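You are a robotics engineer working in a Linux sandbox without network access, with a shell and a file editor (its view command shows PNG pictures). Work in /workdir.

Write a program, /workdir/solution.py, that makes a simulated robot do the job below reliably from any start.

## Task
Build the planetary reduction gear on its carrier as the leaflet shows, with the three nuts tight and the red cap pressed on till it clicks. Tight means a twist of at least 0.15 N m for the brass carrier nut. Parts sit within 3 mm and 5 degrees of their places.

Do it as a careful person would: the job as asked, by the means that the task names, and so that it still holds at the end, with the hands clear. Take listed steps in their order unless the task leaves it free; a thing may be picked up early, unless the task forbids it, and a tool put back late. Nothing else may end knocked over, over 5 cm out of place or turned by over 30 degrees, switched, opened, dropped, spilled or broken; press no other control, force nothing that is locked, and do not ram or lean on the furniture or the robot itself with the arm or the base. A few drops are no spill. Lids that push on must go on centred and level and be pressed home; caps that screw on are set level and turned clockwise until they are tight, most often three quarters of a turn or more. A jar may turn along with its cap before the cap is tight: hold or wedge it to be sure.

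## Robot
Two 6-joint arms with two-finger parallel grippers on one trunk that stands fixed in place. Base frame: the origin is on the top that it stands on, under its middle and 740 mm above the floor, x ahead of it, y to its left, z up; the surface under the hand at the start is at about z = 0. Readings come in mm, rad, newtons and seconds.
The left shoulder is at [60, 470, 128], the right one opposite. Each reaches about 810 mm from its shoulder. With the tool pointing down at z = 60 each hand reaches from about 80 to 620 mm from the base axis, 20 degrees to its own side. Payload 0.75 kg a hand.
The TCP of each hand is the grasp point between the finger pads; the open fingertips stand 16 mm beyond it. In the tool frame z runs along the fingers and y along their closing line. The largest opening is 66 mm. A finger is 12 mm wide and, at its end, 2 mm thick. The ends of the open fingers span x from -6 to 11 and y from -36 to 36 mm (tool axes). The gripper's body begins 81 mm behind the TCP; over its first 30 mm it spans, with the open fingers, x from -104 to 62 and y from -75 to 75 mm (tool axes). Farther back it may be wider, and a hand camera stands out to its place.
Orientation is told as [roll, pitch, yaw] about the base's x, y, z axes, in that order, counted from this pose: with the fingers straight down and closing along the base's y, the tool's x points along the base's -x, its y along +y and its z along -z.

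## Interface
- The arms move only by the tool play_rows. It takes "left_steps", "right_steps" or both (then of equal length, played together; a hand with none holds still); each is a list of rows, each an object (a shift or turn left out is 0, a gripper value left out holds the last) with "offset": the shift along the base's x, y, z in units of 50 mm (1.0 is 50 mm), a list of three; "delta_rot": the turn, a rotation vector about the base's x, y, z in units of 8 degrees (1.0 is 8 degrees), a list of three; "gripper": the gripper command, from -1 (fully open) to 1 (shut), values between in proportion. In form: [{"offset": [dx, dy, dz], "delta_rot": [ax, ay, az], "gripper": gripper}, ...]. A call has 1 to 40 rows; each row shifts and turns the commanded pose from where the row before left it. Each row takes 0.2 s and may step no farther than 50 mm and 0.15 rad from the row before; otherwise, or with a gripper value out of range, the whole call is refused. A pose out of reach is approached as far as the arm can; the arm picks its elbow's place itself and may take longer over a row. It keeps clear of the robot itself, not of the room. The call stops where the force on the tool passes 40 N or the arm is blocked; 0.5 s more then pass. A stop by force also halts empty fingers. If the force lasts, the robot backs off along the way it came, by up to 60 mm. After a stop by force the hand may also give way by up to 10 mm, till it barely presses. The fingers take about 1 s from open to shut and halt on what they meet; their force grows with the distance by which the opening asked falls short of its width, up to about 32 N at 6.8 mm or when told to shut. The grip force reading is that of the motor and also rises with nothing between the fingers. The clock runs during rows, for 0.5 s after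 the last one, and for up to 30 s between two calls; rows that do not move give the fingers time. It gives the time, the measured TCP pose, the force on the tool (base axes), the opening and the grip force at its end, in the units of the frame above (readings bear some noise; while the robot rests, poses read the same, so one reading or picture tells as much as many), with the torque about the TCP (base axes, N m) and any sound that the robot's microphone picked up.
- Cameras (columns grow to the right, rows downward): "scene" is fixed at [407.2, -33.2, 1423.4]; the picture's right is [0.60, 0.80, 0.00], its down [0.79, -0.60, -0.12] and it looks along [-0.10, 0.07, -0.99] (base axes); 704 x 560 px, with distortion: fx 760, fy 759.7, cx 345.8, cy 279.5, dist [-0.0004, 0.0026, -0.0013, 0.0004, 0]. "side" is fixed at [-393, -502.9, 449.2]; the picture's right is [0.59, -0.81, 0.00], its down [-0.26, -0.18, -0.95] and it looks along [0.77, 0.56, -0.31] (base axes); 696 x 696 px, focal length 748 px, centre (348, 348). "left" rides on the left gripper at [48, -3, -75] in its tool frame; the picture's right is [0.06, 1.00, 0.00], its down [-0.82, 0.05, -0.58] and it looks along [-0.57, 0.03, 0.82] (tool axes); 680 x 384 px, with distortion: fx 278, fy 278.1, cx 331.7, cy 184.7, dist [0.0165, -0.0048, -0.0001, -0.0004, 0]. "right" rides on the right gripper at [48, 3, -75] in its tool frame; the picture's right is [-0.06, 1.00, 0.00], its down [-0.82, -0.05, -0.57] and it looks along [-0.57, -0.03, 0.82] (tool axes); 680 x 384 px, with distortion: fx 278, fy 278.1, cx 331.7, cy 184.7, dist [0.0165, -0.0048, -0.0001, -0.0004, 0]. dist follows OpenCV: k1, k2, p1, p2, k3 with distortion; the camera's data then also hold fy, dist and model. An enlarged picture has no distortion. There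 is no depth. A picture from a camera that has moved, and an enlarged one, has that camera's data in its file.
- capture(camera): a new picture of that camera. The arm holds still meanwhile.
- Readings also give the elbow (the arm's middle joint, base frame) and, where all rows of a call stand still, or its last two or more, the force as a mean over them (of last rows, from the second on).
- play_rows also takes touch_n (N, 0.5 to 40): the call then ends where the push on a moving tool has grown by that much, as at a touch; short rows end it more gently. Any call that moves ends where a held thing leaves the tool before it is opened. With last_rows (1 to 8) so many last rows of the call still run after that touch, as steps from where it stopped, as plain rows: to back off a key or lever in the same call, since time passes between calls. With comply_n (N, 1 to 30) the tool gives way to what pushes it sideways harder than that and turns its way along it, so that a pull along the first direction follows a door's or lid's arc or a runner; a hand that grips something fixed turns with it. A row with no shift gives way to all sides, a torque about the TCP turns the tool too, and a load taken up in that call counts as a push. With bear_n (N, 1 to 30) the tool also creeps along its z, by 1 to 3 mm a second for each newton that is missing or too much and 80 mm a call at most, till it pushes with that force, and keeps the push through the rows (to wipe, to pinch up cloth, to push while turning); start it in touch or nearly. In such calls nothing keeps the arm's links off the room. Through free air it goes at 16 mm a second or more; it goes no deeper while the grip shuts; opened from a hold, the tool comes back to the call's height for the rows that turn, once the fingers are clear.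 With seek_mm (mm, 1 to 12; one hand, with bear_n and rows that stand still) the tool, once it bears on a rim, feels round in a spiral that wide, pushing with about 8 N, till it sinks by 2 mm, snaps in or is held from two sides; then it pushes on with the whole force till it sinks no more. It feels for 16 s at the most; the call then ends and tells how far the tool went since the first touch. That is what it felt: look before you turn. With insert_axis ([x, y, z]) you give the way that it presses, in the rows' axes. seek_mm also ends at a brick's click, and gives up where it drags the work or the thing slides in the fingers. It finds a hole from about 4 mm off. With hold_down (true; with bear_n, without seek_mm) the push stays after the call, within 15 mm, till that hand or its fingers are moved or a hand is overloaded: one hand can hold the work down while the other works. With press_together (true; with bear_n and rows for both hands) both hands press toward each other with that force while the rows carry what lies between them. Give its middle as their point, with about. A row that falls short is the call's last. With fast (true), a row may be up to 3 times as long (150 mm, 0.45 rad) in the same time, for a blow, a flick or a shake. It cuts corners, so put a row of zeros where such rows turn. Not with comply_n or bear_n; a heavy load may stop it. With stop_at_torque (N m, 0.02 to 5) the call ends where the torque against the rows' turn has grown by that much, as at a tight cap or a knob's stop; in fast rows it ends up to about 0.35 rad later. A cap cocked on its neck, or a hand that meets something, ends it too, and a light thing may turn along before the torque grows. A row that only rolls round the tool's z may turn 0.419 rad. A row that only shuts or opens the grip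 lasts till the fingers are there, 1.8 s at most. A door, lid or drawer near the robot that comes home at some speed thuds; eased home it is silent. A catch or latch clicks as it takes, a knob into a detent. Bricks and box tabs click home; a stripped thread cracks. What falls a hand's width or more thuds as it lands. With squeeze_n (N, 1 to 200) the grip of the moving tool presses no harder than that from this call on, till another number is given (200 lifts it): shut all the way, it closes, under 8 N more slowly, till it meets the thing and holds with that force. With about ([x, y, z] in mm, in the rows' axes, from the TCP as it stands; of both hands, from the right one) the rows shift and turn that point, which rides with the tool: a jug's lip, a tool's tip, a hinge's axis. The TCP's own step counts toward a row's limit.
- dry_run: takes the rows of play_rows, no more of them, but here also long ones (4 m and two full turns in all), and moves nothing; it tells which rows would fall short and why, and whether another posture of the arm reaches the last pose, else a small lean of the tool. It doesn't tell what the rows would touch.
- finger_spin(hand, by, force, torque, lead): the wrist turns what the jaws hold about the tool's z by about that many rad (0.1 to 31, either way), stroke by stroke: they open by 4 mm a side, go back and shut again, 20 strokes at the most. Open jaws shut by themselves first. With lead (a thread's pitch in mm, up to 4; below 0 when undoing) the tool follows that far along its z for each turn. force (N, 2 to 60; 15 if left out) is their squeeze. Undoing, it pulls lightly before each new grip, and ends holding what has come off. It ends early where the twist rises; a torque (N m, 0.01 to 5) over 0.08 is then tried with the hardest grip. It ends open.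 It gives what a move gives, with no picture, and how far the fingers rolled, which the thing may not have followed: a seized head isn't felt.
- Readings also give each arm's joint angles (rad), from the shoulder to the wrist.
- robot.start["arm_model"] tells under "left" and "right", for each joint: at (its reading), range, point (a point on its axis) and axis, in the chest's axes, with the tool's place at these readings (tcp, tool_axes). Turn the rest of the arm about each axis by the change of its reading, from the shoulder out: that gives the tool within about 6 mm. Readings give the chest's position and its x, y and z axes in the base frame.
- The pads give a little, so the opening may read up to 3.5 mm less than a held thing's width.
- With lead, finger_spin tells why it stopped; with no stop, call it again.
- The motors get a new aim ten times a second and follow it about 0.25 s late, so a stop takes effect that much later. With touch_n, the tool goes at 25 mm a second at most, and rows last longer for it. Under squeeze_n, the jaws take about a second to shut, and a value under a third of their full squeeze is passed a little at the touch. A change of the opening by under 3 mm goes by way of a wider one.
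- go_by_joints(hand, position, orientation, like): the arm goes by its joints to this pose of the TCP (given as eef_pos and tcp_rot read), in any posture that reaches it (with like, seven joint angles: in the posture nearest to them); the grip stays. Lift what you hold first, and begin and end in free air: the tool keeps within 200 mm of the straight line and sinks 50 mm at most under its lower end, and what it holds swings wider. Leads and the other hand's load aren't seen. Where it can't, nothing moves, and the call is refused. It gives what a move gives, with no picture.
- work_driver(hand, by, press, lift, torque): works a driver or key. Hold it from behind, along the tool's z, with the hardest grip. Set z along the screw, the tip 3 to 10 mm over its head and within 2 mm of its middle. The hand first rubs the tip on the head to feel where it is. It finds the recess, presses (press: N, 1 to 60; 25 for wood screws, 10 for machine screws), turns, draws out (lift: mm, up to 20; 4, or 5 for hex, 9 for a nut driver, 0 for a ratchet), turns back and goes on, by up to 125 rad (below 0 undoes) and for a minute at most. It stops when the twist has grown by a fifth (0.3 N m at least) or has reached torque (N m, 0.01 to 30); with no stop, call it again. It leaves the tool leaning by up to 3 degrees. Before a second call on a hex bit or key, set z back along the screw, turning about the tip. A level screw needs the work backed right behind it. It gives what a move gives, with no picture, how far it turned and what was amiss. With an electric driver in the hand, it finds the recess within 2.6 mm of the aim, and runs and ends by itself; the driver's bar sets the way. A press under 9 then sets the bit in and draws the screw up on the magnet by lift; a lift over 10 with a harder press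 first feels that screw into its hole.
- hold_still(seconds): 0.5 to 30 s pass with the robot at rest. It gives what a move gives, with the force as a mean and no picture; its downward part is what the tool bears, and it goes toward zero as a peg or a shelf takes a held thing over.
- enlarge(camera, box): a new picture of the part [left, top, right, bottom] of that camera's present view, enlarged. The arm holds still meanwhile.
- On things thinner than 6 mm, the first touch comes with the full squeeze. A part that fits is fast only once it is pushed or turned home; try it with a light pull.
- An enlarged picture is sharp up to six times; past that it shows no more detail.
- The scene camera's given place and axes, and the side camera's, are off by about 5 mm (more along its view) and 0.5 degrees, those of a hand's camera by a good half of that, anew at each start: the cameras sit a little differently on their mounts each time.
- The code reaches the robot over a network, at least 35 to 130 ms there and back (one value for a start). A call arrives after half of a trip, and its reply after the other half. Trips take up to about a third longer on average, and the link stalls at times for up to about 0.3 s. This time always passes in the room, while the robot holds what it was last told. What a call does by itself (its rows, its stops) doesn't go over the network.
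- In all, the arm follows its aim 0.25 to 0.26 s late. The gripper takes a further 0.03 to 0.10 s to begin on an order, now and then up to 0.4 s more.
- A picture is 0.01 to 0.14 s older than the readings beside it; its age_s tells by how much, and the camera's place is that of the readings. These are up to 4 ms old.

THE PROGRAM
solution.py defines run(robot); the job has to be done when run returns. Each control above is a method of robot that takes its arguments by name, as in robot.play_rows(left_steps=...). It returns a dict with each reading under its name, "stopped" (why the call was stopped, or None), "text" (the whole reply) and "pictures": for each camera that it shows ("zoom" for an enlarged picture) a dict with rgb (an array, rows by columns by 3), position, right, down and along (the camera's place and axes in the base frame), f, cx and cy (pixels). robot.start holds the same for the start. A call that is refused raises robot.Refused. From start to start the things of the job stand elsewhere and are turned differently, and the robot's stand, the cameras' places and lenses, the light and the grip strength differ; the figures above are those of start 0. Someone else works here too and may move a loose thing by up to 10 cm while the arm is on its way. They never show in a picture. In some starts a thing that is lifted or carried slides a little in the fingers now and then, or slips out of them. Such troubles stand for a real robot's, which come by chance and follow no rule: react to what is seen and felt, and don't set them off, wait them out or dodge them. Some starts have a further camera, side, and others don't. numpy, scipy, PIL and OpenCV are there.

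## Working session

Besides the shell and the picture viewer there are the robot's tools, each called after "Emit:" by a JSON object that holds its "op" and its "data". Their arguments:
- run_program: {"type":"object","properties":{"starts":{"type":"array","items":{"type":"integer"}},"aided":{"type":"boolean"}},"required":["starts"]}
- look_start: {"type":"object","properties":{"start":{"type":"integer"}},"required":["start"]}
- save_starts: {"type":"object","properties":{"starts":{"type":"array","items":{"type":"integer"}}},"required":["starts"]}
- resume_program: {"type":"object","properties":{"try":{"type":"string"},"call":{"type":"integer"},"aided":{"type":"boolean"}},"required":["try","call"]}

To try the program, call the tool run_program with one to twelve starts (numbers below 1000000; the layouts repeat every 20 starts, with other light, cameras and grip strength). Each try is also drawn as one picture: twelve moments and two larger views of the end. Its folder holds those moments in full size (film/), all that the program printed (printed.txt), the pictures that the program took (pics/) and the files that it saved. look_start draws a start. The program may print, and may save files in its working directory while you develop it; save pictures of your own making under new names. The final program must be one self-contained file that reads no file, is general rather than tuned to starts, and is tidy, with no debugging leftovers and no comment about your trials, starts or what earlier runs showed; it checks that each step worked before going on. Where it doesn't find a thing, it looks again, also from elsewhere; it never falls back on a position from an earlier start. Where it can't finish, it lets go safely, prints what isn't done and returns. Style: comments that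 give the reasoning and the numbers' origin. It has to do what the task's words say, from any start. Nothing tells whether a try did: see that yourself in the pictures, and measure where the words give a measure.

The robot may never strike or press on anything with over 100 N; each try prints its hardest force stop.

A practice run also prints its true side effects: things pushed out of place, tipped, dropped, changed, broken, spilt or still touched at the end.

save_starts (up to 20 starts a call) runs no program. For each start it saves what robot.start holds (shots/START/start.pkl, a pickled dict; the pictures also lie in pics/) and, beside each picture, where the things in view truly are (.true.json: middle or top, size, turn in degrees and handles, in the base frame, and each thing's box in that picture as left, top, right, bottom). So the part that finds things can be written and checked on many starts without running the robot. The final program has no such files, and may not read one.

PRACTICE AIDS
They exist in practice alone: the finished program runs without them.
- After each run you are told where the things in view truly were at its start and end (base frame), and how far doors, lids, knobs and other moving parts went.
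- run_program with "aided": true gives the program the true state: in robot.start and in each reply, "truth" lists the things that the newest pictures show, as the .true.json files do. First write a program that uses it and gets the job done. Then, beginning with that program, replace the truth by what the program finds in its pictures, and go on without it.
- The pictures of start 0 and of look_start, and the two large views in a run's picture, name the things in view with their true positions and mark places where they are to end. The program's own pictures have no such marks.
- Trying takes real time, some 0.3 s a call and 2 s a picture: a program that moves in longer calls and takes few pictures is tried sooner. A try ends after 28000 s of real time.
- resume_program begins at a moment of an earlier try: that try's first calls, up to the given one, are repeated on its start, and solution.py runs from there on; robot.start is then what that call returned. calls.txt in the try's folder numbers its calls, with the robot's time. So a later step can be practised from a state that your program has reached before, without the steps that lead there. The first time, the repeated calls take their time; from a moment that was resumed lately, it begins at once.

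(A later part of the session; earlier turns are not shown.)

```bash
cd /workdir; cat src/i_work.py src/j_job.py
```

```text
# --------------------------------------------------------------------------------------------
# Handwork: taking, setting down, fitting, tightening and pressing, each with its check
# --------------------------------------------------------------------------------------------

def hide(view, bench, arm=None, but=None):
    """Tells a picture what of the assembly, and of this arm's load, can hide a thing from it."""
    things = [(part.kind.shape, part.T) for part in bench.seated() if part is not but]
    things += [(CARRIER, bench.carrier)] * int(but is not CARRIER)
    view.hiders = [(shape, inv(view.T) @ T) for shape, T in things]
    if arm and arm.held:
        view.hiders.append((arm.held.shape, inv(arm.mount) @ arm.hold))


def on_axis(view, kind, T, height=0.2, tilt=0.005):
    """Fits a part that sits on a pin, stud or shaft at about T."""
    doubt = spread((0.6, 0.6, height), (tilt, tilt, 0.1))
    fits = [view.fit(kind.shape, inv(view.T) @ spun, doubt, 5 + 30 * tilt) for spun in spins(kind, T)]
    return Sighting(kind, view, max(fits, key=lambda fit: fit.score))


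def look_at_carrier(bench, arm, centre, size):
    """A picture that is placed by the carrier in it, and what takes the true frame to the arm's own.
    The gears that show in it are measured anew, as fitting one part may turn the others."""
    view = look(arm, centre, size)
    hide(view, bench, arm, CARRIER)
    fit = view.fit(CARRIER, inv(view.T) @ bench.carrier, spread(0.6, 0.0015), 4)
    drift = view.T @ fit.T @ inv(bench.carrier) if fit.score > 0.3 else np.eye(4)
    DEV.note('  carrier', 'v%d' % view.n, fit.score, fit.share, step_between(bench.carrier, view.T @ fit.T) * (1, 1, 1, 57, 57, 57)); DEV.mark(view, 'carrier', view.T @ fit.T, '%.2f' % fit.score)  #dev
    view.T = inv(drift) @ view.T
    DEV.anchor(view)  #dev
    for gear in bench.seated(SUN, PLANET) if not bench.seated(ANNULUS) else []:
        hide(view, bench, arm, gear)
        seen = on_axis(view, gear.kind, gear.T)
        DEV.note('  gear', gear.kind.name, seen.score, seen.share, step_between(gear.T, seen.T) * (1, 1, 1, 57, 57, 57))  #dev
        if seen.score > 0.45 and seen.share > 0.3:
            gear.T = pose((*seen.T[:2, 3], gear.T[2, 3]), about_z(heading(seen.T[:, 0])))
            DEV.mark(view, gear.kind.name, gear.T)  #dev
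    hide(view, bench, arm)
    return view, drift


def check_hold(bench, arm):
    """Measures how the part sits in the fingers; it may have slid, or swung between them."""
    kind = arm.held
    if not arm.has_it:
        raise Setback(f'the {kind.name} is not in the fingers')
    view = look(arm, apply(arm.tool() @ arm.hold, kind.middle), 26 + max(2 * kind.radius, kind.height))
    hide(view, bench)
    fits = []
    for swing in (0, 0.25, -0.25, 0.5, -0.5):
        from_tips = pose(R=about_y(swing)) @ pose(-TIP) @ arm.hold
        doubt = spread((2.5, 1, 2.5), (0.03, 0.1, 0.03), from_tips) + spread(0, (0, 0, 0.1))
        tries = []
        for T in spins(kind, inv(arm.mount) @ pose(TIP) @ from_tips, True):
            score, shift = view.slide(kind.shape, T, 7 * view.f / T[2, 3], 3)
            tries.append((score, shifted(view, T, shift)))
        for _, T in sorted(tries, key=lambda t: -t[0])[:3]:
            fit = view.fit(kind.shape, view.fit(kind.shape, T, doubt, 8).T, doubt, 4)
            fits.append((fit.score - 0.1 * abs(swing), fit))
        score, fit = max(fits, key=lambda found: found[0])
        if score > 0.55:
            break
    DEV.note('  hold', 'v%d' % view.n, kind.name, fit.score, fit.weakest, len(fits), step_between(arm.hold, arm.mount @ fit.T) * (1, 1, 1, 57, 57, 57)); DEV.mark(view, kind.name, view.T @ fit.T, 'hold %.2f' % fit.score)  #dev
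    if score > 0.3:
        arm.hold = arm.mount @ fit.T


def pick_up(bench, part, arm, G, hold):
    """Takes a loose part, if a last look finds it much as it was planned."""
    kind = part.kind
    bench.travel(arm, lookout(bench, part, G), WIDEST)
    view = look(arm, part.middle, 40 + max(2 * kind.radius, kind.height))
    bench.parts.remove(part)
    hide(view, bench)
    seen = identify(bench, view, [kind], part.middle, expected=part.T)
    if seen is None or seen.quality < 0.55:
        seen = identify(bench, view, [kind] + rivals(kind), part.middle, expected=part.T)
    if seen is None or seen.kind is not kind:
        bench.lost.append((kind, part.middle))
        raise Setback(f'the {kind.name} is no longer where it was')
    part = bench.enter(kind, seen.T)

    def change(other, other_hold):
        step, alike = step_between(G, other), other_hold[:3, 2] @ hold[:3, 2] > 0.995
        return 8 * step[3:] @ step[3:] if alike and np.linalg.norm(step[3:]) < 0.45 and np.linalg.norm(step[:3]) < 25 else np.inf

    cost, grasp = best_grasp(bench, [part], [arm], change)
    if grasp is None:
        raise Setback(f'the {kind.name} lies otherwise than it seemed')
    G, hold, opening = grasp[2:]
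    DEV.note('grasp', arm.side, kind.name, cost, opening, 'tilt', math.acos(-G[2, 2]) / DEG, 'slant', math.atan2(hold[0, 2], -hold[2, 2]) / DEG, arm.solve(G))  #dev
    above = moved(G, upward(G) * (arm.tool()[2, 3] - G[2, 3] - 5) / upward(G)[2])
    try:
        arm.move(above, 15, opening=opening)
        arm.move(moved(G, 8 * upward(G)), 12)
        arm.settle(G, 1.2, 2)
        arm.grip(0)
        DEV.note('  shut', arm.width, arm.miss(G))  #dev
        if not -6 < arm.width - kind.span(hold) < 4:
            raise Setback(f'the fingers did not close on the {kind.name}')
    except Setback:
        bench.spurned.append(G)
        raise
    bench.parts.remove(part)
    if kind in PEGGED and abs(part.T[2, 3] - PEG_TOP) < 3:
        bench.pegs.append(Ring(part.T, 0, 0.72 * kind.radius, BOARD_TOP - PEG_TOP, 0))
    # Closing centres the part between the fingers, whatever the arm's own error is.
    error = inv(arm.tool()) @ G
    arm.held, arm.hold = kind, moved(error, -apply(error, TIP)[1] * Y) @ hold
    arm.bear(kind.weight)
    arm.move(moved(arm.tool(), 16 * upward(G)), 8)


def let_go(bench, arm):
    """Opens the fingers, no wider than they have to, and rises clear."""
    width = arm.held.span(arm.hold) if arm.held else arm.width
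    arm.relax()
    arm.grip(min(width + 6, WIDEST))
    arm.held = None
    rise(bench, arm)


def rise(bench, arm):
    G = arm.tool()
    top = raised(G, DISC_TOP + 54 if bench.over_carrier(G[:3, 3], 25) else 54)
    if top[2, 3] > G[2, 3] + 1:
        arm.move(moved(G, (top[2, 3] - G[2, 3]) / upward(G)[2] * upward(G)), 12)


def set_down(bench, arm, T, level):
    """Leaves the part on a clear spot, for another grasp or the other hand."""
    kind = arm.held
    G, lift = placing(kind, T, arm.hold, level + 0.5)
    try:
        bench.travel(arm, moved(G, (lift + 14) * Z))
        check_hold(bench, arm)
        axis = arm.tool()[:3, :3] @ arm.hold[:3, 2]
        T = pose(T[:3, 3], align(axis, T[:3, 2]) @ arm.tool()[:3, :3] @ arm.hold[:3, :3])
        planned, (G, lift) = G, placing(kind, T, arm.hold, level + 0.5)
        if np.linalg.norm(step_between(planned, G)[3:]) > 0.2:
            raise Setback(f'the {kind.name} has swung in the fingers')
        arm.move(moved(G, (lift + 5) * Z), 8)
        arm.move(moved(G, (lift or -1.2) * Z), 4, free=False)
        DEV.note('set down', arm.side, T[:3, 3], T[:3, 2], lift, arm.miss(G))  #dev
        if arm.miss(G)[2] > lift + 3:
            raise Setback(f'something is under the {kind.name}')
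    except Setback:
        bench.spurned.append(G)
        raise
    bench.enter(kind, moved(T, arm.miss(G) * (1, 1, 0)))
    let_go(bench, arm)


def wiggle(arm, G, size):
    """Two small circles, with a twist to and fro that lets teeth and holes find each other."""
    T, path = G @ arm.hold, []
    for angle in np.linspace(0, 4 * np.pi, 17)[1:]:
        reach = size * min(angle / np.pi, (4 * np.pi - angle) / 1.5, 1)
        twist = 1.3 * reach / arm.held.radius * math.sin(1.5 * angle) * (arm.held in (PLANET, ANNULUS, COVER))
        path.append(arm.solve(moved(T, polar(reach, angle)) @ pose(R=about_z(twist)) @ inv(arm.hold)))
    arm.follow(path, free=False)


def lower(arm, G, catches, lift):
    """Lets the part down in stages that end just past each place where it may catch. The arm
    gives by 1 mm to the newton, so a part that catches is only touched. Tells whether it got down."""
    end = lift or -1.2
    stages = [height - 3.5 for height in catches]
    stages += list(np.linspace(stages[-1], end, int((stages[-1] - end) / 12) + 2)[1:])
    for stage in stages:
        for size in (0, 2, 3, 4):
            if size:
                wiggle(arm, moved(G, (arm.miss(G)[2] - 3.5) * Z), size)
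            arm.move(moved(G, stage * Z), 5, free=False)
            DEV.note('  stage', stage, size, arm.miss(moved(G, stage * Z)))  #dev
            if arm.miss(G)[2] < max(stage, 0) + 2:
                break
        else:
            return False
    return True


def insert(bench, arm, seat, T):
    """Brings the part in the hand into its seat and lets go."""
    kind, catch = seat.kind, seat.catches[0]
    planned = T @ inv(arm.hold)
    bench.travel(arm, moved(planned, (catch + 11) * Z))
    DEV.note('insert', arm.side, kind.name, 'tilt', math.acos(-planned[2, 2]) / DEG, arm.q, arm.miss(moved(planned, (catch + 11) * Z)))  #dev
    for _ in range(3):
        check_hold(bench, arm)
        _, drift = look_at_carrier(bench, arm, (bench.carrier[:3, 3] + T[:3, 3]) / 2 + 20 * Z, 120)
        T = min(seat.poses(bench), key=lambda other: np.linalg.norm(step_between(planned @ arm.hold, other)[3:]))
        G, lift = placing(kind, drift @ T, arm.hold, seat.floor)
        if np.linalg.norm(step_between(planned, G)[3:]) > 0.25 or not np.isfinite(arm.strain(G)):
            raise Setback(f'the {kind.name} has turned in the fingers')
        arm.settle(moved(G, (catch + 3.5) * Z), 0.7)
        home = lower(arm, G, seat.catches, lift)
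        if home and kind in (SUN, PLANET, ANNULUS, COVER):  # these can tip in the fingers if they catch
            check_hold(bench, arm)
            off = step_between(drift @ T, arm.tool() @ arm.hold)
            home = off[2] + np.hypot(*off[3:5]) * kind.radius / 2 < 3.5
            DEV.note('  home', home, off * (1, 1, 1, 57, 57, 57))  #dev
        if home:
            return T
        arm.move(moved(G, (catch + 11) * Z), 6)
    bench.spurned.append(planned)
    raise Setback(f'the {kind.name} does not go into its place')


def confirm(bench, arm, seat, T):
    """Enters a part that has left the fingers over its seat: as seated only if it is seen to be."""
    kind = seat.kind
    view, _ = look_at_carrier(bench, arm, apply(T, kind.middle), 80 + 1.3 * kind.radius)
    found = [on_axis(view, kind, T, 2, 0.03)]
    if found[0].score < 0.55:
        found += [on_axis(view, kind, moved(T, height * Z), 2, 0.12) for height in np.arange(3, seat.catches[0] + 5, 4)]
    seen = max(found, key=lambda s: s.score - 0.12 * (s is not found[0]))
    off = step_between(T, seen.T)
    DEV.note('confirm', 'v%d' % view.n, kind.name, seen.score, seen.share, len(found), off * (1, 1, 1, 57, 57, 57)); DEV.mark(view, kind.name, seen.T, 'seated %.2f' % seen.score)  #dev
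    if seen.score < 0.28:
        bench.lost.append((kind, T[:3, 3]))
        raise Setback(f'the {kind.name} is not in its place')
    if off[2] > 3 or np.hypot(*off[3:5]) > 6 * DEG:
        bench.enter(kind, seen.T)
        raise Setback(f'the {kind.name} has stuck on its way down')
    seen = on_axis(view, kind, T)
    return bench.enter(kind, pose((*seen.T[:2, 3], T[2, 3]), about_z(heading(seen.T[:, 0]))), True)


PITCH = 1.25     # of the studs' thread
NUT_SEAT = 28.6  # the cover's top face, over the disc
TWIST = 0.25     # N m: well over the 0.15 that is asked, and less than makes the fingers walk off


def turn_nut(arm, gap):
    """One stroke, as far as the wrist goes; slowly where the nut may meet the cover, which is gap
    (mm) below it. Gives the angle that it turned before the twist rose; None if that didn't happen."""
    start, room = arm.q[5], 2.75 - arm.q[5]
    quick = float(np.clip((gap - 0.8) / PITCH * 2 * np.pi, 0, room))
    arm.bear(-2)
    arm.follow([arm.q], free=False)
    met = quick > 0.3 and arm.roll(quick, 0.4, TWIST)
    if not met and 2.75 - arm.q[5] > 0.3:
        met = arm.roll(min(2.75 - arm.q[5], 3.9), 0.1, TWIST)
    DEV.note('  stroke', gap, quick, met, arm.q[5] - start, arm.reply[arm.side + '_wrist_torque'], arm.width, arm.tool()[:3, 3])  #dev
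    arm.held = None
    arm.relax()
    arm.grip(31)
    return arm.q[5] - start if met else None


def tighten(bench, arm, nut):
    """Runs a nut down stroke by stroke. It is tight when it sits on the cover and a fresh grip
    meets the full twist at once."""
    def grasp(height):
        choices = [pose(nut.T[:3, 3] + (height + TIP[2]) * Z, about_z(heading(nut.T[:, 0]) + k * 60 * DEG) @ DOWN) for k in range(6)]
        return min(choices, key=lambda G: abs(arm.solve(G)[5] + 2.35))

    if np.linalg.norm(arm.miss(grasp(11))) > 8:
        bench.travel(arm, raised(grasp(11), DISC_TOP + 62), 31)
    for _ in range(16):
        arm.roll(arm.solve(grasp(11))[5] - arm.q[5])
        view = look(arm, nut.middle, 48)
        hide(view, bench, but=nut)
        seen = on_axis(view, NUT, nut.T, 1, 0.01)
        DEV.note('  nut', 'v%d' % view.n, seen.score, apply(inv(bench.carrier), seen.T[:3, 3])); DEV.mark(view, 'nut', seen.T, '%.2f' % seen.score)  #dev
        if seen.score < 0.3:
            raise Setback('the nut is not to be seen on its stud')
        nut.T = pose(seen.T[:3, 3], about_z(heading(seen.T[:, 0])))
        arm.move(grasp(11), 8, False)
        if np.linalg.norm(arm.miss(grasp(11))[:2]) > 1.2:
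            arm.settle(grasp(11), 1.2, 2)
        arm.grip(0)
        gap = nut.T[2, 3] - DISC_TOP - NUT_SEAT
        start = arm.q[5]
        turned = turn_nut(arm, gap)
        nut.T = pose(nut.T[:3, 3] - min((arm.q[5] - start) * PITCH / 2 / np.pi, max(gap, 0)) * Z, about_z(start - arm.q[5]) @ nut.T[:3, :3])
        if turned is not None and turned < 0.8 and gap < 1.5:
            rise(bench, arm)
            return
    raise Trouble('a nut does not get tight')


def press_home(bench, arm, cap):
    """Presses on the cap with shut fingers, a little harder each time, till it clicks."""
    solids = bench.solids(without=cap)
    top = apply(cap.T, CAP.height * Z)
    poses = [pose(top - R @ TIP, R) for R in (about_z(k * 30 * DEG) @ DOWN for k in range(12))]
    G = min(poses, key=lambda G: effort(bench, arm, G) + crowding(solids, G, 0) + abs(arm.solve(G)[5] - arm.q[5]))
    arm.grip(0)
    bench.travel(arm, moved(G, 10 * Z))
    arm.settle(moved(G, 3 * Z), 1.5, 2)
    arm.move(moved(G, -1.5 * Z), 4, free=False)
    touch = arm.solve(G)
    for force in (8, 14, 19, 24, 29):  # it clicks at about 14 N
        arm.bear(-force)
        arm.follow([touch] * 2, free=False)
        DEV.note('  press', force, arm.miss(G), arm.reply[arm.side + '_contact_force'], arm.heard)  #dev
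        if clicked(arm):
            break
    arm.relax()
    rise(bench, arm)
    if not clicked(arm):
        raise Setback('the cap has not clicked')


def clicked(arm):
    return 'snap' in arm.heard or 'click' in arm.heard


# --------------------------------------------------------------------------------------------
# The job, step by step as on the leaflet
# --------------------------------------------------------------------------------------------

def recover(bench):
    """After a setback: gets the hand clear, and finds what has fallen or been moved."""
    arm = bench.active
    if arm.held and not arm.has_it:
        bench.lost.append((arm.held, apply(arm.tool(), TIP)))
        arm.held = None
    if arm.held:
        arm.bear(arm.held.weight)
        rise(bench, arm)
    else:
        let_go(bench, arm)
    while bench.lost and not arm.held:
        kind, near = bench.lost.pop()
        search(bench, kind, near)


def persist(bench, step, *arguments, tries=6):
    """Does a step, and after each setback tries it again."""
    for attempt in range(tries):
        try:
            if attempt:
                recover(bench)
            return step(bench, *arguments)
        except Setback as setback:
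            print(f'Setback: {setback}')
            DEV.note('SETBACK', setback)  #dev
            last = setback
    raise Trouble(last)


def fit_part(bench, seat):
    """Brings a part to its seat, by way of as many spots as it needs; gives the arm and the part."""
    kind, arm = seat.kind, bench.active
    for _ in range(6):
        if not arm.held:
            if not any(part.kind is kind and not part.seated for part in bench.parts):
                search(bench, kind)
            part, arm, G, hold = plan(bench, seat)
            pick_up(bench, part, arm, G, hold)
        _, put = best_put(bench, arm, seat, arm.hold, clear_spots(bench, arm, kind))
        if put is None:
            raise Trouble(f'there is nowhere to put the {kind.name}')
        T, level = put
        if level is not None:
            set_down(bench, arm, T, level)
            continue
        arm.heard = ''
        try:
            T = insert(bench, arm, seat, T)
        except Setback:
            # A part that slips out right over its seat may well have slid home.
            if arm.has_it or np.linalg.norm(((arm.tool() @ arm.hold) - T)[:2, 3]) > 5:
                raise
            arm.held = None
        else:
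            if kind is NUT:  # a first turn, while it is held level, starts it on the thread
                turn_nut(arm, THREAD_START - NUT_SEAT)
        let_go(bench, arm)
        return arm, confirm(bench, arm, seat, T)
    raise Setback(f'the {kind.name} cannot be turned upright')


def view_gears(bench):
    """A free view of all three planets, which the annulus has to meet at once."""
    centre = bench.carrier[:3, 3] + 20 * Z
    arm = bench.fitter
    T = vantage(bench, arm, centre, 190, (0, -0.8, 0.8))
    if T is not None:
        bench.travel(arm, T, WIDEST)
        look_at_carrier(bench, arm, centre, 135)


def check_kit(bench):
    take_stock(bench, tiles(bench))
    for kind in bench.missing():
        if kind is not SOCKET:
            search(bench, kind)
            break


def build(bench, done):
    for seat in LEAFLET[len(done):]:
        DEV.step(bench, done)  #dev
        if seat.kind is ANNULUS:
            persist(bench, view_gears)
        arm, part = persist(bench, fit_part, seat, tries=10)
        if seat.kind is NUT:
            persist(bench, tighten, arm, part)
        if seat.kind is CAP and not clicked(arm):
            persist(bench, press_home, arm, part, tries=3)
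        done.append(seat)


def clear_hands(bench):
    """Puts down whatever is still held, and takes both arms out of the way."""
    arm = bench.active
    if arm.held:
        seat = Seat(arm.held, (0, 0, 0), 0, ())
        _, put = best_put(bench, arm, seat, arm.hold, clear_spots(bench, arm, arm.held), False)
        if put:
            set_down(bench, arm, *put)
    for arm in bench.arms:
        bench.park(arm)


def run(robot):
    robot = DEV.begin(robot)  #dev
    bench, done = Bench([Arm(robot, side) for side in ('left', 'right')]), []
    try:
        persist(bench, get_bearings, tries=2)
        persist(bench, check_kit, tries=3)
        build(bench, done)
        print('The gear is built: the three nuts are tight and the cap has clicked.')
    except Trouble as trouble:
        print(f'Stopped: {trouble}. Not done: ' + ', '.join(seat.kind.name for seat in LEAFLET[len(done):]))
    try:
        persist(bench, clear_hands, tries=3)
    except Trouble as trouble:
        print(f'The hands are not clear: {trouble}')
    DEV.end()  #dev
```

```bash
cd /workdir; awk '/==== step 11/,0' runs/013_start17/out.txt | grep -v '  gear\|  settle' | cut -c1-200
```

```text
365 ==== step 11 planet clock 639.4 wall 1337 cpu 66
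365 plan planet 2.62 [264.79 257.69  19.98] left
367 identify v367 planet [264.9 257.8  20.4] t0 q0.67 s0.75 w7.4
367 grasp left planet 0.19 53.6 tilt 9.47 slant 9.0 [-0.8   0.32  1.91 -0.01  1.04 -0.05]
371   shut 38.6 [-0.69 -0.16 -1.5 ]
373 insert left planet tilt 9.13 [-0.82  0.64  1.18 -0.1   1.42 -0.63] [-0.02 -1.7   1.26]
374   hold v374 planet 0.77 0.59 3 [ 0.26 -0.13 -0.61 -0.13 -0.32  0.2 ]
375   carrier v375 0.77 0.45 [-0.26  0.08  0.07 -0.04  0.08  0.03]
377   stage 19.0 0 [-0.37  0.45 -0.2 ]
378   stage 12.5 0 [-0.09  0.55  0.01]
379   stage 5.65 0 [-0.21  0.25 -0.43]
380   stage -1.2 0 [ 0.57 -0.25  1.19]
381   hold v381 planet 0.69 0.47 3 [-0.16  0.05  0.2   0.14  0.58 -0.04]
381   home True [ 0.27 -0.47  0.18 -0.13  0.62 -0.39]
385   carrier v385 0.8 0.49 [-0.25  0.26 -0.12  0.01  0.18  0.04]
385 confirm v385 planet 0.59 0.95 1 [-0.63  1.12  1.5   0.17  0.7  -0.2 ]
385 ==== step 12 planet clock 669.9 wall 1414 cpu 68
385 plan planet 2.64 [178.11 255.12   8.04] left
387 identify v387 planet [177.9 254.7   8.6] t0 q0.75 s0.79 w8.5
387 grasp left planet 0.22 53.6 tilt 8.85 slant -9.0 [-0.98  0.15  2.19 -0.16  0.87  2.31]
391   shut 38.6 [-0.35  0.75 -0.38]
393 insert left planet tilt 8.93 [-0.92  0.26  1.74 -0.03  0.97  0.1 ] [ 1.2  -0.96  1.25]
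394   hold v394 planet 0.91 0.86 3 [-0.31 -0.14 -0.59 -0.13  0.04  0.11]
395   carrier v395 0.65 0.47 [-0.52 -0.01  0.45 -0.04  0.03 -0.  ]
397   stage 19.0 0 [ 0.35 -0.82  0.49]
398   stage 12.5 0 [-0.36 -1.12  2.48]
400   stage 12.5 2 [-0.07 -0.41  0.53]
401   stage 5.65 0 [-0.09  0.38  0.63]
402   stage -1.2 0 [-0.   -0.72  1.77]
403   hold v403 planet 0.9 0.81 3 [-0.16  0.01  0.1  -0.22  1.53 -0.08]
403   home True [-1.04  0.22  0.66 -0.35  2.03 -0.19]
407   carrier v407 0.68 0.55 [-0.26 -0.45  0.56 -0.08  0.03 -0.01]
407 confirm v407 planet 0.92 0.96 1 [-0.01  0.47  0.09 -0.1  -0.12 -0.13]
407 ==== step 13 planet clock 709.0 wall 1515 cpu 69
407 plan planet 2.48 [190.57 368.11   7.92] left
409 identify v409 planet [190.2 368.6   8.2] t0 q0.86 s0.91 w10.7 | planet [190.  365.7  19.4] t40 q0.21 s0.25 w-0.6
409 grasp left planet 0.43 53.6 tilt 9.35 slant 9.0 [-0.55 -0.05  2.41 -0.11  0.9  -0.5 ]
413   shut 38.6 [-0.94  0.43  0.43]
415 insert left planet tilt 8.95 [-1.1   0.57  1.28  0.14  1.33  1.04] [-1.43 -1.3   1.53]
416   hold v416 planet 0.68 0.51 3 [-0.    0.02 -0.19 -0.01 -0.24 -0.23]
417   carrier v417 0.79 0.42 [-0.39 -0.4   0.45  0.03  0.08  0.04]
420   stage 19.0 0 [ 0.29 -0.99  0.68]
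421   stage 12.5 0 [-0.6  -0.08  0.11]
422   stage 5.65 0 [-0.    0.03  0.86]
423   stage -1.2 0 [0.4  0.15 1.28]
424   hold v424 planet 0.69 0.59 3 [ 0.23 -0.16 -0.16 -0.77 -0.58  0.  ]
424   home True [-0.17  0.12 -0.09 -0.45 -0.57  0.04]
428   carrier v428 0.81 0.53 [-0.27 -0.12  0.31  0.01  0.13 -0.01]
428 confirm v428 planet 0.73 0.95 1 [ 0.03  0.12  0.07 -0.99 -0.91  0.18]
428 ==== step 14 annulus clock 742.5 wall 1604 cpu 70
430   carrier v430 0.75 0.72 [-0.14  0.19 -0.06 -0.04  0.11 -0.  ]
430 plan annulus 4.44 [443.44 331.74  21.03] left
432 identify v432 annulus [443.5 331.9  20.5] t0 q0.80 s0.85 w13.1
432 grasp left annulus 0.44 23.2 tilt 8.93 slant 9.0 [-0.51  0.61  1.48  0.16  0.95  2.02]
436   shut 8.4 [-0.77 -0.05 -0.26]
438 insert left annulus tilt 9.0 [-0.81  0.58  1.3   0.01  1.38  0.04] [-0.78 -1.24  0.98]
439   hold v439 annulus 0.73 0.64 3 [ 0.3  -0.52 -0.9  -1.12  0.35 -0.37]
440   carrier v440 0.58 0.37 [-0.61 -0.14 -0.11 -0.04 -0.01 -0.03]
445   stage 15.5 0 [-0.07  0.38  0.25]
446   stage 7.15 0 [-0.68  0.88  0.99]
447   stage -1.2 0 [-0.3   0.3   1.03]
448   hold v448 annulus 0.84 0.77 3 [-0.14 -0.23 -0.47 -0.25 -0.35  0.32]
448   home True [ 0.06 -0.09 -0.69 -0.45 -0.02  0.34]
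452   carrier v452 0.53 0.49 [-0.01  0.25 -0.07  0.    0.01  0.02]
452 confirm v452 annulus 0.81 0.4 1 [ 0.11  0.36 -0.42  0.01  0.18 -6.59]
452 ==== step 15 cover clock 783.1 wall 1711 cpu 72
452 plan cover 3.23 [451.71 -34.31  29.91] left
454 identify v454 cover [451.6 -33.   29. ] t0 q0.83 s0.85 w17.6
454 grasp left cover 0.88 55 tilt 17.77 slant 18.0 [-0.96  1.12  0.54  0.13  1.18  2.66]
458   shut 39.0 [-0.7   0.47 -1.29]
461 insert left cover tilt 17.84 [-0.78  0.48  1.37 -0.32  1.34 -1.25] [-0.78 -1.29  6.17]
462   hold v462 cover 0.78 0.74 3 [ 2.52 -1.44 -3.76 -0.58 -0.51 -7.21]
463   carrier v463 0.86 0.12 [-0.14  0.24  0.59  0.   -0.01 -0.01]
467   stage 18.9 0 [-0.4   0.18  0.44]
468   stage 14.2 0 [-0.82 -0.84  2.74]
470   stage 14.2 2 [-1.02 -0.53 -0.03]
471   stage 2.5 0 [-0.29 -0.66  0.85]
472   stage -1.2 0 [ 0.08 -0.89  1.27]
473   hold v473 cover 0.71 0.58 3 [-0.11  0.07 -0.09  0.1   0.48 -0.12]
473   home True [ 0.94  0.74  0.07  0.26 -0.09  0.34]
477   carrier v477 0.49 0.45 [-0.25  0.29  0.33 -0.01  0.02 -0.02]
477 confirm v477 cover 0.7 0.7 1 [ 0.52  0.66 -0.1  -0.34 -0.45  0.4 ]
477 ==== step 16 nut clock 829.4 wall 1838 cpu 74
477 plan nut 1.7 [194.38  51.23   9.72] left
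479 identify v479 nut [194.1  51.1  10.1] t0 q0.74 s0.77 w5.9 | nut [192.2  52.7  12.5] t94 q0.20 s0.29 w-0.4
479 grasp left nut 0.09 33.5 tilt 0.41 slant -0.0 [-1.26  0.63  1.46 -0.01  1.03 -0.91]
485   shut 20.7 [-0.37 -0.97 -1.05]
487 insert left nut tilt 0.19 [-0.85  0.4   1.48 -0.    1.24 -2.09] [-0.24  0.99 -2.16]
488   hold v488 nut 0.71 0.53 3 [-0.1  -0.21  0.5  -0.74 -0.49  0.05]
489   carrier v489 0.82 0.08 [-0.32  0.08  0.13 -0.   -0.01 -0.  ]
494   stage 2.9 0 [0.32 0.15 0.11]
495   stage -1.2 0 [0.01 0.15 1.81]
497   stroke 7.4 4.83 False 4.83 [0.04, -0.2, 0.09] 20.7 [327.73 166.1  100.69]
503   carrier v503 0.66 0.19 [-0.59  0.18  0.05 -0.01  0.07  0.1 ]
503 confirm v503 nut 0.69 1.0 1 [ 0.17 -0.02 -1.06 -0.02  0.23 22.93]
505   nut v505 0.65 [19.65 35.36 35.39]
509   stroke 6.8 5.24 False 5.23 [-0.21, -0.16, 0.12] 20.7 [327.39 166.13 104.03]
513   nut v513 0.65 [19.67 35.41 34.47]
517   stroke 5.88 5.21 False 5.21 [0.14, 0.04, 0.12] 20.7 [327.97 166.23 101.37]
521   nut v521 0.66 [19.75 35.62 33.22]
525   stroke 4.63 5.26 False 5.25 [-0.23, -0.05, 0.14] 20.7 [327.48 166.23 100.44]
529   nut v529 0.65 [19.77 35.62 32.49]
534   stroke 3.89 5.23 False 5.23 [-0.25, 0.0, 0.08] 20.7 [327.28 166.43  99.3 ]
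538   nut v538 0.64 [19.66 35.33 31.18]
542   stroke 2.59 5.26 False 5.25 [0.15, -0.1, 0.07] 20.7 [328.47 166.04  98.26]
546   nut v546 0.64 [19.58 35.42 30.11]
553   stroke 1.51 3.58 False 5.27 [0.03, -0.13, 0.08] 20.7 [327.39 166.15  96.78]
557   nut v557 0.65 [19.51 35.56 28.9 ]
561 STOPPED stopped in row 24 (left hand): the torque grew by the amount asked; the commanded pose is now the measured one
561   stroke 0.3 0.0 True 2.32 [-0.03, -0.1, -0.13] 18.2 [325.35 167.91  98.06]
565   nut v565 0.72 [19.4  35.57 28.49]
571 STOPPED stopped in row 8 (left hand): the torque grew by the amount asked; the commanded pose is now the measured one
571   stroke -0.1 0.0 True 0.61 [-0.08, -0.02, -0.13] 18.1 [327.56 166.14  94.03]
574 ==== step 17 nut clock 990.8 wall 2369 cpu 77
574 plan nut 1.98 [210.64  11.19   9.91] left
576 identify v576 nut [210.3  11.3  10.2] t0 q0.75 s0.79 w6.0 | nut [208.6  10.8   9.5] t179 q0.21 s0.25 w-0.4
576 grasp left nut 0.36 33.5 tilt 0.5 slant -0.0 [-1.25  0.75  1.25 -0.01  1.11 -1.45]
580   shut 20.7 [-0.02 -0.85 -0.17]
582 insert left nut tilt 0.39 [-1.03  0.37  1.52 -0.01  1.22 -2.09] [-1.96 -0.81 -0.62]
583   hold v583 nut 0.67 0.57 3 [-0.35  0.17  0.5   0.27 -0.33 -1.22]
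584   carrier v584 0.63 0.09 [-0.53  0.23  0.31 -0.   -0.    0.03]
589   stage 2.9 0 [ 0.12 -0.02 -0.44]
590   stage -1.2 0 [ 0.01 -0.11  1.66]
592   stroke 7.4 4.85 False 4.84 [0.0, 0.07, 0.11] 20.7 [266.99 130.93 102.13]
598   carrier v598 0.61 0.13 [-0.52  0.08  0.5  -0.06  0.01  0.01]
598 confirm v598 nut 0.72 1.0 1 [-0.01 -0.06 -0.3   0.47  0.06 22.79]
600   nut v600 0.69 [-41.09   0.24  35.32]
604   stroke 6.73 5.24 False 5.22 [-0.22, -0.02, 0.11] 20.7 [266.25 131.05 101.1 ]
608   nut v608 0.66 [-41.18   0.08  34.13]
612   stroke 5.55 5.26 False 5.24 [-0.24, 0.0, 0.14] 20.7 [266.63 131.25 101.84]
616   nut v616 0.67 [-40.9    0.35  33.23]
620   stroke 4.65 5.27 False 5.26 [-0.14, -0.08, 0.14] 20.7 [267.15 130.55 101.89]
624   nut v624 0.7 [-41.01   0.54  32.01]
628   stroke 3.42 5.25 False 5.23 [-0.07, 0.14, 0.09] 20.7 [267.1  131.14 100.7 ]
632   nut v632 0.67 [-41.19   0.6   30.95]
636   stroke 2.37 5.27 False 5.25 [-0.05, -0.12, 0.1] 20.7 [266.35 131.16  98.41]
640   nut v640 0.7 [-41.26   0.7   29.89]
645   stroke 1.3 2.54 False 5.23 [-0.09, 0.02, 0.1] 20.7 [266.28 131.83  98.32]
649   nut v649 0.67 [-41.16   0.73  29.14]
653 STOPPED stopped in row 24 (left hand): the torque grew by the amount asked; the commanded pose is now the measured one
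653   stroke 0.56 0.0 True 2.3 [-0.08, -0.08, -0.09] 18.1 [266.91 131.15  96.19]
657   nut v657 0.72 [-41.24   0.82  28.76]
661 STOPPED stopped in row 8 (left hand): the torque grew by the amount asked; the commanded pose is now the measured one
661   stroke 0.18 0.0 True 0.61 [-0.09, 0.01, -0.3] 18.1 [267.6  133.05  97.89]
664 ==== step 18 nut clock 1138.0 wall 2933 cpu 79
664 plan nut 4.6 [ 568.56 -174.13    9.83] right
667 identify v667 nut [ 568.9 -174.7   11.3] t0 q0.61 s0.67 w4.3 | nut [ 569.6 -173.7    9.3] t179 q0.31 s0.35 w0.7
667 grasp right nut 0.37 33.5 tilt 9.11 slant 9.0 [0.48 1.04 0.74 0.11 1.24 2.52]
672   shut 20.7 [-1.61 -0.44 -3.62]
675   hold v675 nut 0.68 0.56 3 [-0.07 -0.01  1.18 -0.22  0.19  0.23]
677 set down right [168.02  -9.14   0.  ] [ 0. -0.  1.] 0 [0.92 0.72 0.34]
680 plan nut 1.75 [168.94  -8.43  10.  ] left
683 identify v683 nut [167.8  -8.   10.2] t0 q0.73 s0.77 w5.8 | nut [165.2  -8.6  12.9] t92 q0.23 s0.31 w-0.2
683 grasp left nut 0.11 33.5 tilt 0.57 slant -0.0 [-1.35  0.78  1.2  -0.02  1.14 -1.37]
687   shut 20.7 [ 0.13 -0.55 -1.23]
689 insert left nut tilt 0.33 [-0.95  0.57  1.22 -0.01  1.32 -2.19] [-1.55 -0.52 -0.17]
690   hold v690 nut 0.69 0.63 3 [-0.42  0.8   0.66  0.24  0.31 -1.56]
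691   carrier v691 0.72 0.09 [-0.98  1.04 -0.11 -0.    0.03 -0.02]
696   stage 2.9 0 [ 0.45 -0.12  0.03]
697   stage -1.2 0 [ 0.15 -0.52  2.03]
699   stroke 7.4 4.96 False 4.95 [-0.1, 0.01, 0.14] 20.7 [327.32  96.71 100.76]
705   carrier v705 0.58 0.2 [-0.63  0.84  0.11  0.01 -0.04 -0.01]
705 confirm v705 nut 0.71 1.0 1 [-0.06  0.23 -0.94  0.38  0.09 16.54]
709   nut v709 0.72 [ 19.56 -34.18  35.1 ]
716   stroke 6.52 5.24 False 5.22 [-0.01, 0.03, 0.13] 20.7 [328.63  96.11 102.35]
720   nut v720 0.7 [ 19.38 -33.96  33.76]
724   stroke 5.18 5.27 False 5.25 [-0.03, 0.16, 0.13] 20.7 [327.3  97.  100.5]
728   nut v728 0.7 [ 19.45 -34.01  32.94]
732   stroke 4.36 5.27 False 5.25 [-0.04, -0.01, 0.09] 20.7 [327.84  96.22  98.08]
736   nut v736 0.72 [ 19.34 -34.09  31.83]
741   stroke 3.25 5.24 False 5.23 [-0.25, -0.09, 0.1] 20.7 [326.72  97.31  97.9 ]
745   nut v745 0.7 [ 19.45 -34.06  30.9 ]
749   stroke 2.32 5.23 False 5.22 [-0.05, -0.14, 0.11] 20.7 [327.21  96.81  96.87]
753   nut v753 0.72 [ 19.62 -34.09  29.78]
758   stroke 1.19 1.98 False 5.27 [-0.25, -0.07, 0.07] 20.7 [327.23  96.82  97.7 ]
762   nut v762 0.72 [ 19.31 -33.98  28.9 ]
766 STOPPED stopped in row 23 (left hand): the torque grew by the amount asked; the commanded pose is now the measured one
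766   stroke 0.32 0.0 True 2.17 [0.12, 0.07, -0.15] 18.1 [328.19  96.11  94.44]
770   nut v770 0.72 [ 19.43 -33.88  28.48]
775 STOPPED stopped in row 9 (left hand): the torque grew by the amount asked; the commanded pose is now the measured one
775   stroke -0.1 0.0 True 0.68 [-0.01, 0.02, -0.12] 18.2 [329.77  97.01  93.41]
778 ==== step 19 cap clock 1344.6 wall 3646 cpu 83
778 plan cap 5.01 [ 384.22 -219.6    18.28] right
781 identify v781 cap [ 384.7 -220.1   18.6] t0 q0.75 s0.79 w7.0
781 grasp right cap 0.46 37 tilt 0.41 slant 0.0 [ 0.64  0.55  1.58  0.02  1.02 -0.01]
785   shut 21.9 [ 0.26  1.01 -0.62]
788   hold v788 cap 0.78 0.65 1 [-0.15  0.01  0.07 -0.03 -0.08 -0.01]
790 set down right [168.02  -9.14   0.  ] [0. 0. 1.] 0 [ 0.22  0.27 -0.28]
793 plan cap 2.51 [168.23  -8.87   6.3 ] left
796 identify v796 cap [167.1  -7.    6.5] t0 q0.82 s0.86 w8.0 | cap [167.1  -7.    6.5] t179 q0.63 s0.66 w6.0
796 grasp left cap 0.46 37 tilt 0.08 slant -0.0 [-1.35  0.77  1.23 -0.01  1.11 -2.15]
800   shut 21.9 [-0.44 -0.18 -1.25]
802 insert left cap tilt 0.23 [-0.95  0.46  1.39 -0.    1.27  0.51] [-0.65 -0.15  0.96]
803   hold v803 cap 0.69 0.58 3 [ 0.17 -0.01  0.21  0.05 -0.08 -0.09]
804   carrier v804 0.77 0.05 [-0.72  0.82  0.03 -0.01 -0.02 -0.02]
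808   stage 4.5 0 [ 0.12 -0.49  0.12]
809   stage -1.2 0 [ 0.42 -0.68  1.51]
813   carrier v813 0.28 0.12 [-0.71  0.73  0.28 -0.01 -0.01 -0.03]
813 confirm v813 cap 0.67 1.0 1 [-1.07 -0.16  0.18  0.37 -0.38  0.  ]
818   press 8 [0.7  0.86 0.15] [4.4, -5.9, 7.7] 
819 SOUND heard: snap
819   press 14 [ 1.11  0.37 -1.13] [-0.6, 2.8, 16.1] snap
822 ==== end clock 1427.9 wall 3819 cpu 86
```

```bash
cd /workdir; grep -n -B8 'SETBACK' runs/013_start4/out.txt | grep -v '  gear' | cut -c1-190 | head -150
```

```text
127-284 ==== step 0 pin clock 475.9 wall 963 cpu 177
128-284 plan pin 3.84 [ 355.63 -238.48   29.56] right
129-287 identify v287 pin [ 355.1 -238.8   29.4] t0 q0.45 s0.59 w2.2 | pin [ 357.  -245.4   18.3] t90 q0.15 s0.22 w-1.1
130-287 identify v287 pin [ 355.1 -238.8   29.4] t0 q0.45 s0.59 w2.2 | nut [ 355.9 -251.6   21.7] t89 q0.20 s0.37 w-0.6
131-287 grasp right pin 0.14 26 tilt 17.78 slant -18.0 [ 0.83  0.48  1.65 -0.32  1.12  2.1 ]
132-290   settle [1.96 2.75 4.4 ]
133-291   settle [2.84 1.24 3.93]
134-292   settle [3.51 1.06 4.16] gave up
135:292 SETBACK the hand did not get to its place
--
191-366 confirm v366 pin 0.56 0.78 1 [ 0.18 -0.68  0.32 -0.25 -0.35  0.  ]
192-366 ==== step 3 thrust ring clock 634.1 wall 1233 cpu 182
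193-366 plan thrust ring 3.8 [417.19  31.35  22.22] left
194-370 identify v370 thrust ring [417.2  31.   22.5] t0 q0.72 s0.76 w9.1
195-370 grasp left thrust ring 0.41 49 tilt 9.6 slant -9.0 [-0.86  0.92  0.92 -0.04  1.14  0.01]
196-373   settle [4.71 2.08 1.35]
197-374   settle [6.38 4.47 1.06]
198-375   settle [5.89 4.95 0.99] gave up
199:375 SETBACK the hand did not get to its place
200-378 plan thrust ring 3.81 [417.16  31.    22.5 ] left
201-380 identify v380 thrust ring [420.9  33.6  22.7] t0 q0.72 s0.79 w9.2
202-380 grasp left thrust ring 0.56 49 tilt 0.21 slant 0.0 [-0.86  1.05  0.66 -0.03  1.43  2.59]
203-383   settle [ 1.8   2.36 -0.46]
204-384   settle [ 0.57  4.57 -3.35]
205-385   settle [2.99 1.91 1.79] gave up
206:385 SETBACK the hand did not get to its place
--
350-560 confirm v560 sun 0.63 0.92 1 [ 0.09  0.25  0.89 -0.36  0.06 -0.12]
351-560 ==== step 11 planet clock 981.4 wall 1914 cpu 200
352-560 plan planet 2.78 [157.   215.12  14.14] left
353-562 identify v562 planet [157.  215.3  14.9] t19 q0.65 s0.71 w7.2 | planet [156.6 216.3   7.9] t0 q0.20 s0.25 w-0.9
354-562 grasp left planet 0.13 53.6 tilt 1.71 slant 18.0 [-1.19  0.16  2.15  0.01  0.84 -1.29]
355-565   settle [-1.23 -1.15  0.03]
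356-566   settle [ 0.89  0.32 -0.25]
357-567   shut 0.0 [ 0.18  0.45 -0.87]
358:567 SETBACK the fingers did not close on the planet
--
374-586   home True [ 0.66 -0.57 -0.05  0.29  0.34 -0.79]
375-590   carrier v590 0.69 0.47 [ 0.02 -0.04  0.32 -0.02  0.06  0.05]
377-590 confirm v590 planet 0.56 0.94 1 [ 0.28  0.05  0.42  1.15  0.19 -0.63]
378-590 ==== step 12 planet clock 1032.9 wall 2019 cpu 202
379-590 plan planet 2.61 [157.   215.27  14.9 ] left
380-593 identify v593 planet [166.6 214.9  15.5] t24 q0.03 s0.04 w-3.8
381-593 identify v593 cage [167.2 213.4   9. ] t92 q0.20 s0.40 w-0.6 | pin [164.6 207.7   5.6] t89 q0.12 s0.23 w-1.4
382:593 SETBACK the planet is no longer where it was
--
475-681   shut 41.8 [-0.78 -0.34 -1.21]
476-683 insert right cover tilt 8.8 [1.22 0.94 0.59 0.06 1.41 2.75] [-1.57  1.54  5.47]
477-684   hold v684 cover 0.6 0.46 3 [-0.17 -0.43 -0.28  0.09  0.03 -0.08]
478-685   carrier v685 0.79 0.13 [-0.44  0.05  0.35 -0.   -0.01 -0.  ]
479-686   settle [-0.42 -0.11  3.27]
480-687   settle [-0.2   1.    7.53]
481-688   settle [-0.3   0.39  6.86]
482-689   settle [ 0.76 -0.11  4.16] gave up
483:689 SETBACK the hand did not get to its place
--
556-837   nut v837 0.72 [20.39 35.77 28.73]
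557-839   settle [ 0.55 -0.6  -1.49]
558-842 STOPPED stopped in row 17 (left hand): the torque grew by the amount asked; the commanded pose is now the measured one
559-842   stroke 0.17 0.0 True 1.63 [-0.09, 0.0, -0.41] 17.1 [269.83 113.17  95.65]
560-846   nut v846 0.69 [20.56 35.87 28.88]
561-848   settle [4.63 3.63 3.26]
562-849   settle [4.41 3.59 1.78]
563-850   settle [4.45 1.82 1.34] gave up
564:850 SETBACK the hand did not get to its place
565-856   nut v856 0.64 [20.4  35.9  29.56]
566-858   settle [5.58 3.82 8.31]
567-859   settle [5.68 3.73 8.19]
568-860   settle [5.78 3.62 8.2 ] gave up
569:860 SETBACK the hand did not get to its place
570-866   nut v866 0.6 [20.52 35.7  29.37]
571-868   settle [-1.56 -0.04 -6.02]
572-869   settle [-0.05  0.49 -5.96]
573-870   settle [-0.37 -0.14 -6.24] gave up
574:870 SETBACK the hand did not get to its place
575-876   nut v876 0.63 [20.49 35.72 29.32]
576-880 STOPPED stopped in row 12 (left hand): the torque grew by the amount asked; the commanded pose is now the measured one
577-880   stroke 0.77 0.0 True 1.01 [0.11, 0.05, -0.34] 19.4 [274.26 110.41  89.22]
578-884   nut v884 0.55 [20.41 35.99 28.79]
579-886   settle [-0.27 -1.13  0.08]
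580-889 STOPPED stopped in row 21 (left hand): the held thing left the tool; the commanded pose is now the measured one
581:889 SETBACK stopped in row 21 (left hand): the held thing left the tool; the commanded pose is now the measured one
582-895   nut v895 0.61 [20.53 35.67 29.03]
583-897   settle [-0.58 -0.32  0.46]
584-900 STOPPED stopped in row 27 (left hand): the held thing left the tool; the commanded pose is now the measured one
585:900 SETBACK stopped in row 27 (left hand): the held thing left the tool; the commanded pose is now the measured one
586-906   nut v906 0.57 [20.57 35.5  28.89]
587-908   settle [ 0.58 -0.18  0.32]
588-911 STOPPED stopped in row 18 (left hand): the held thing left the tool; the commanded pose is now the measured one
589:911 SETBACK stopped in row 18 (left hand): the held thing left the tool; the commanded pose is now the measured one
```

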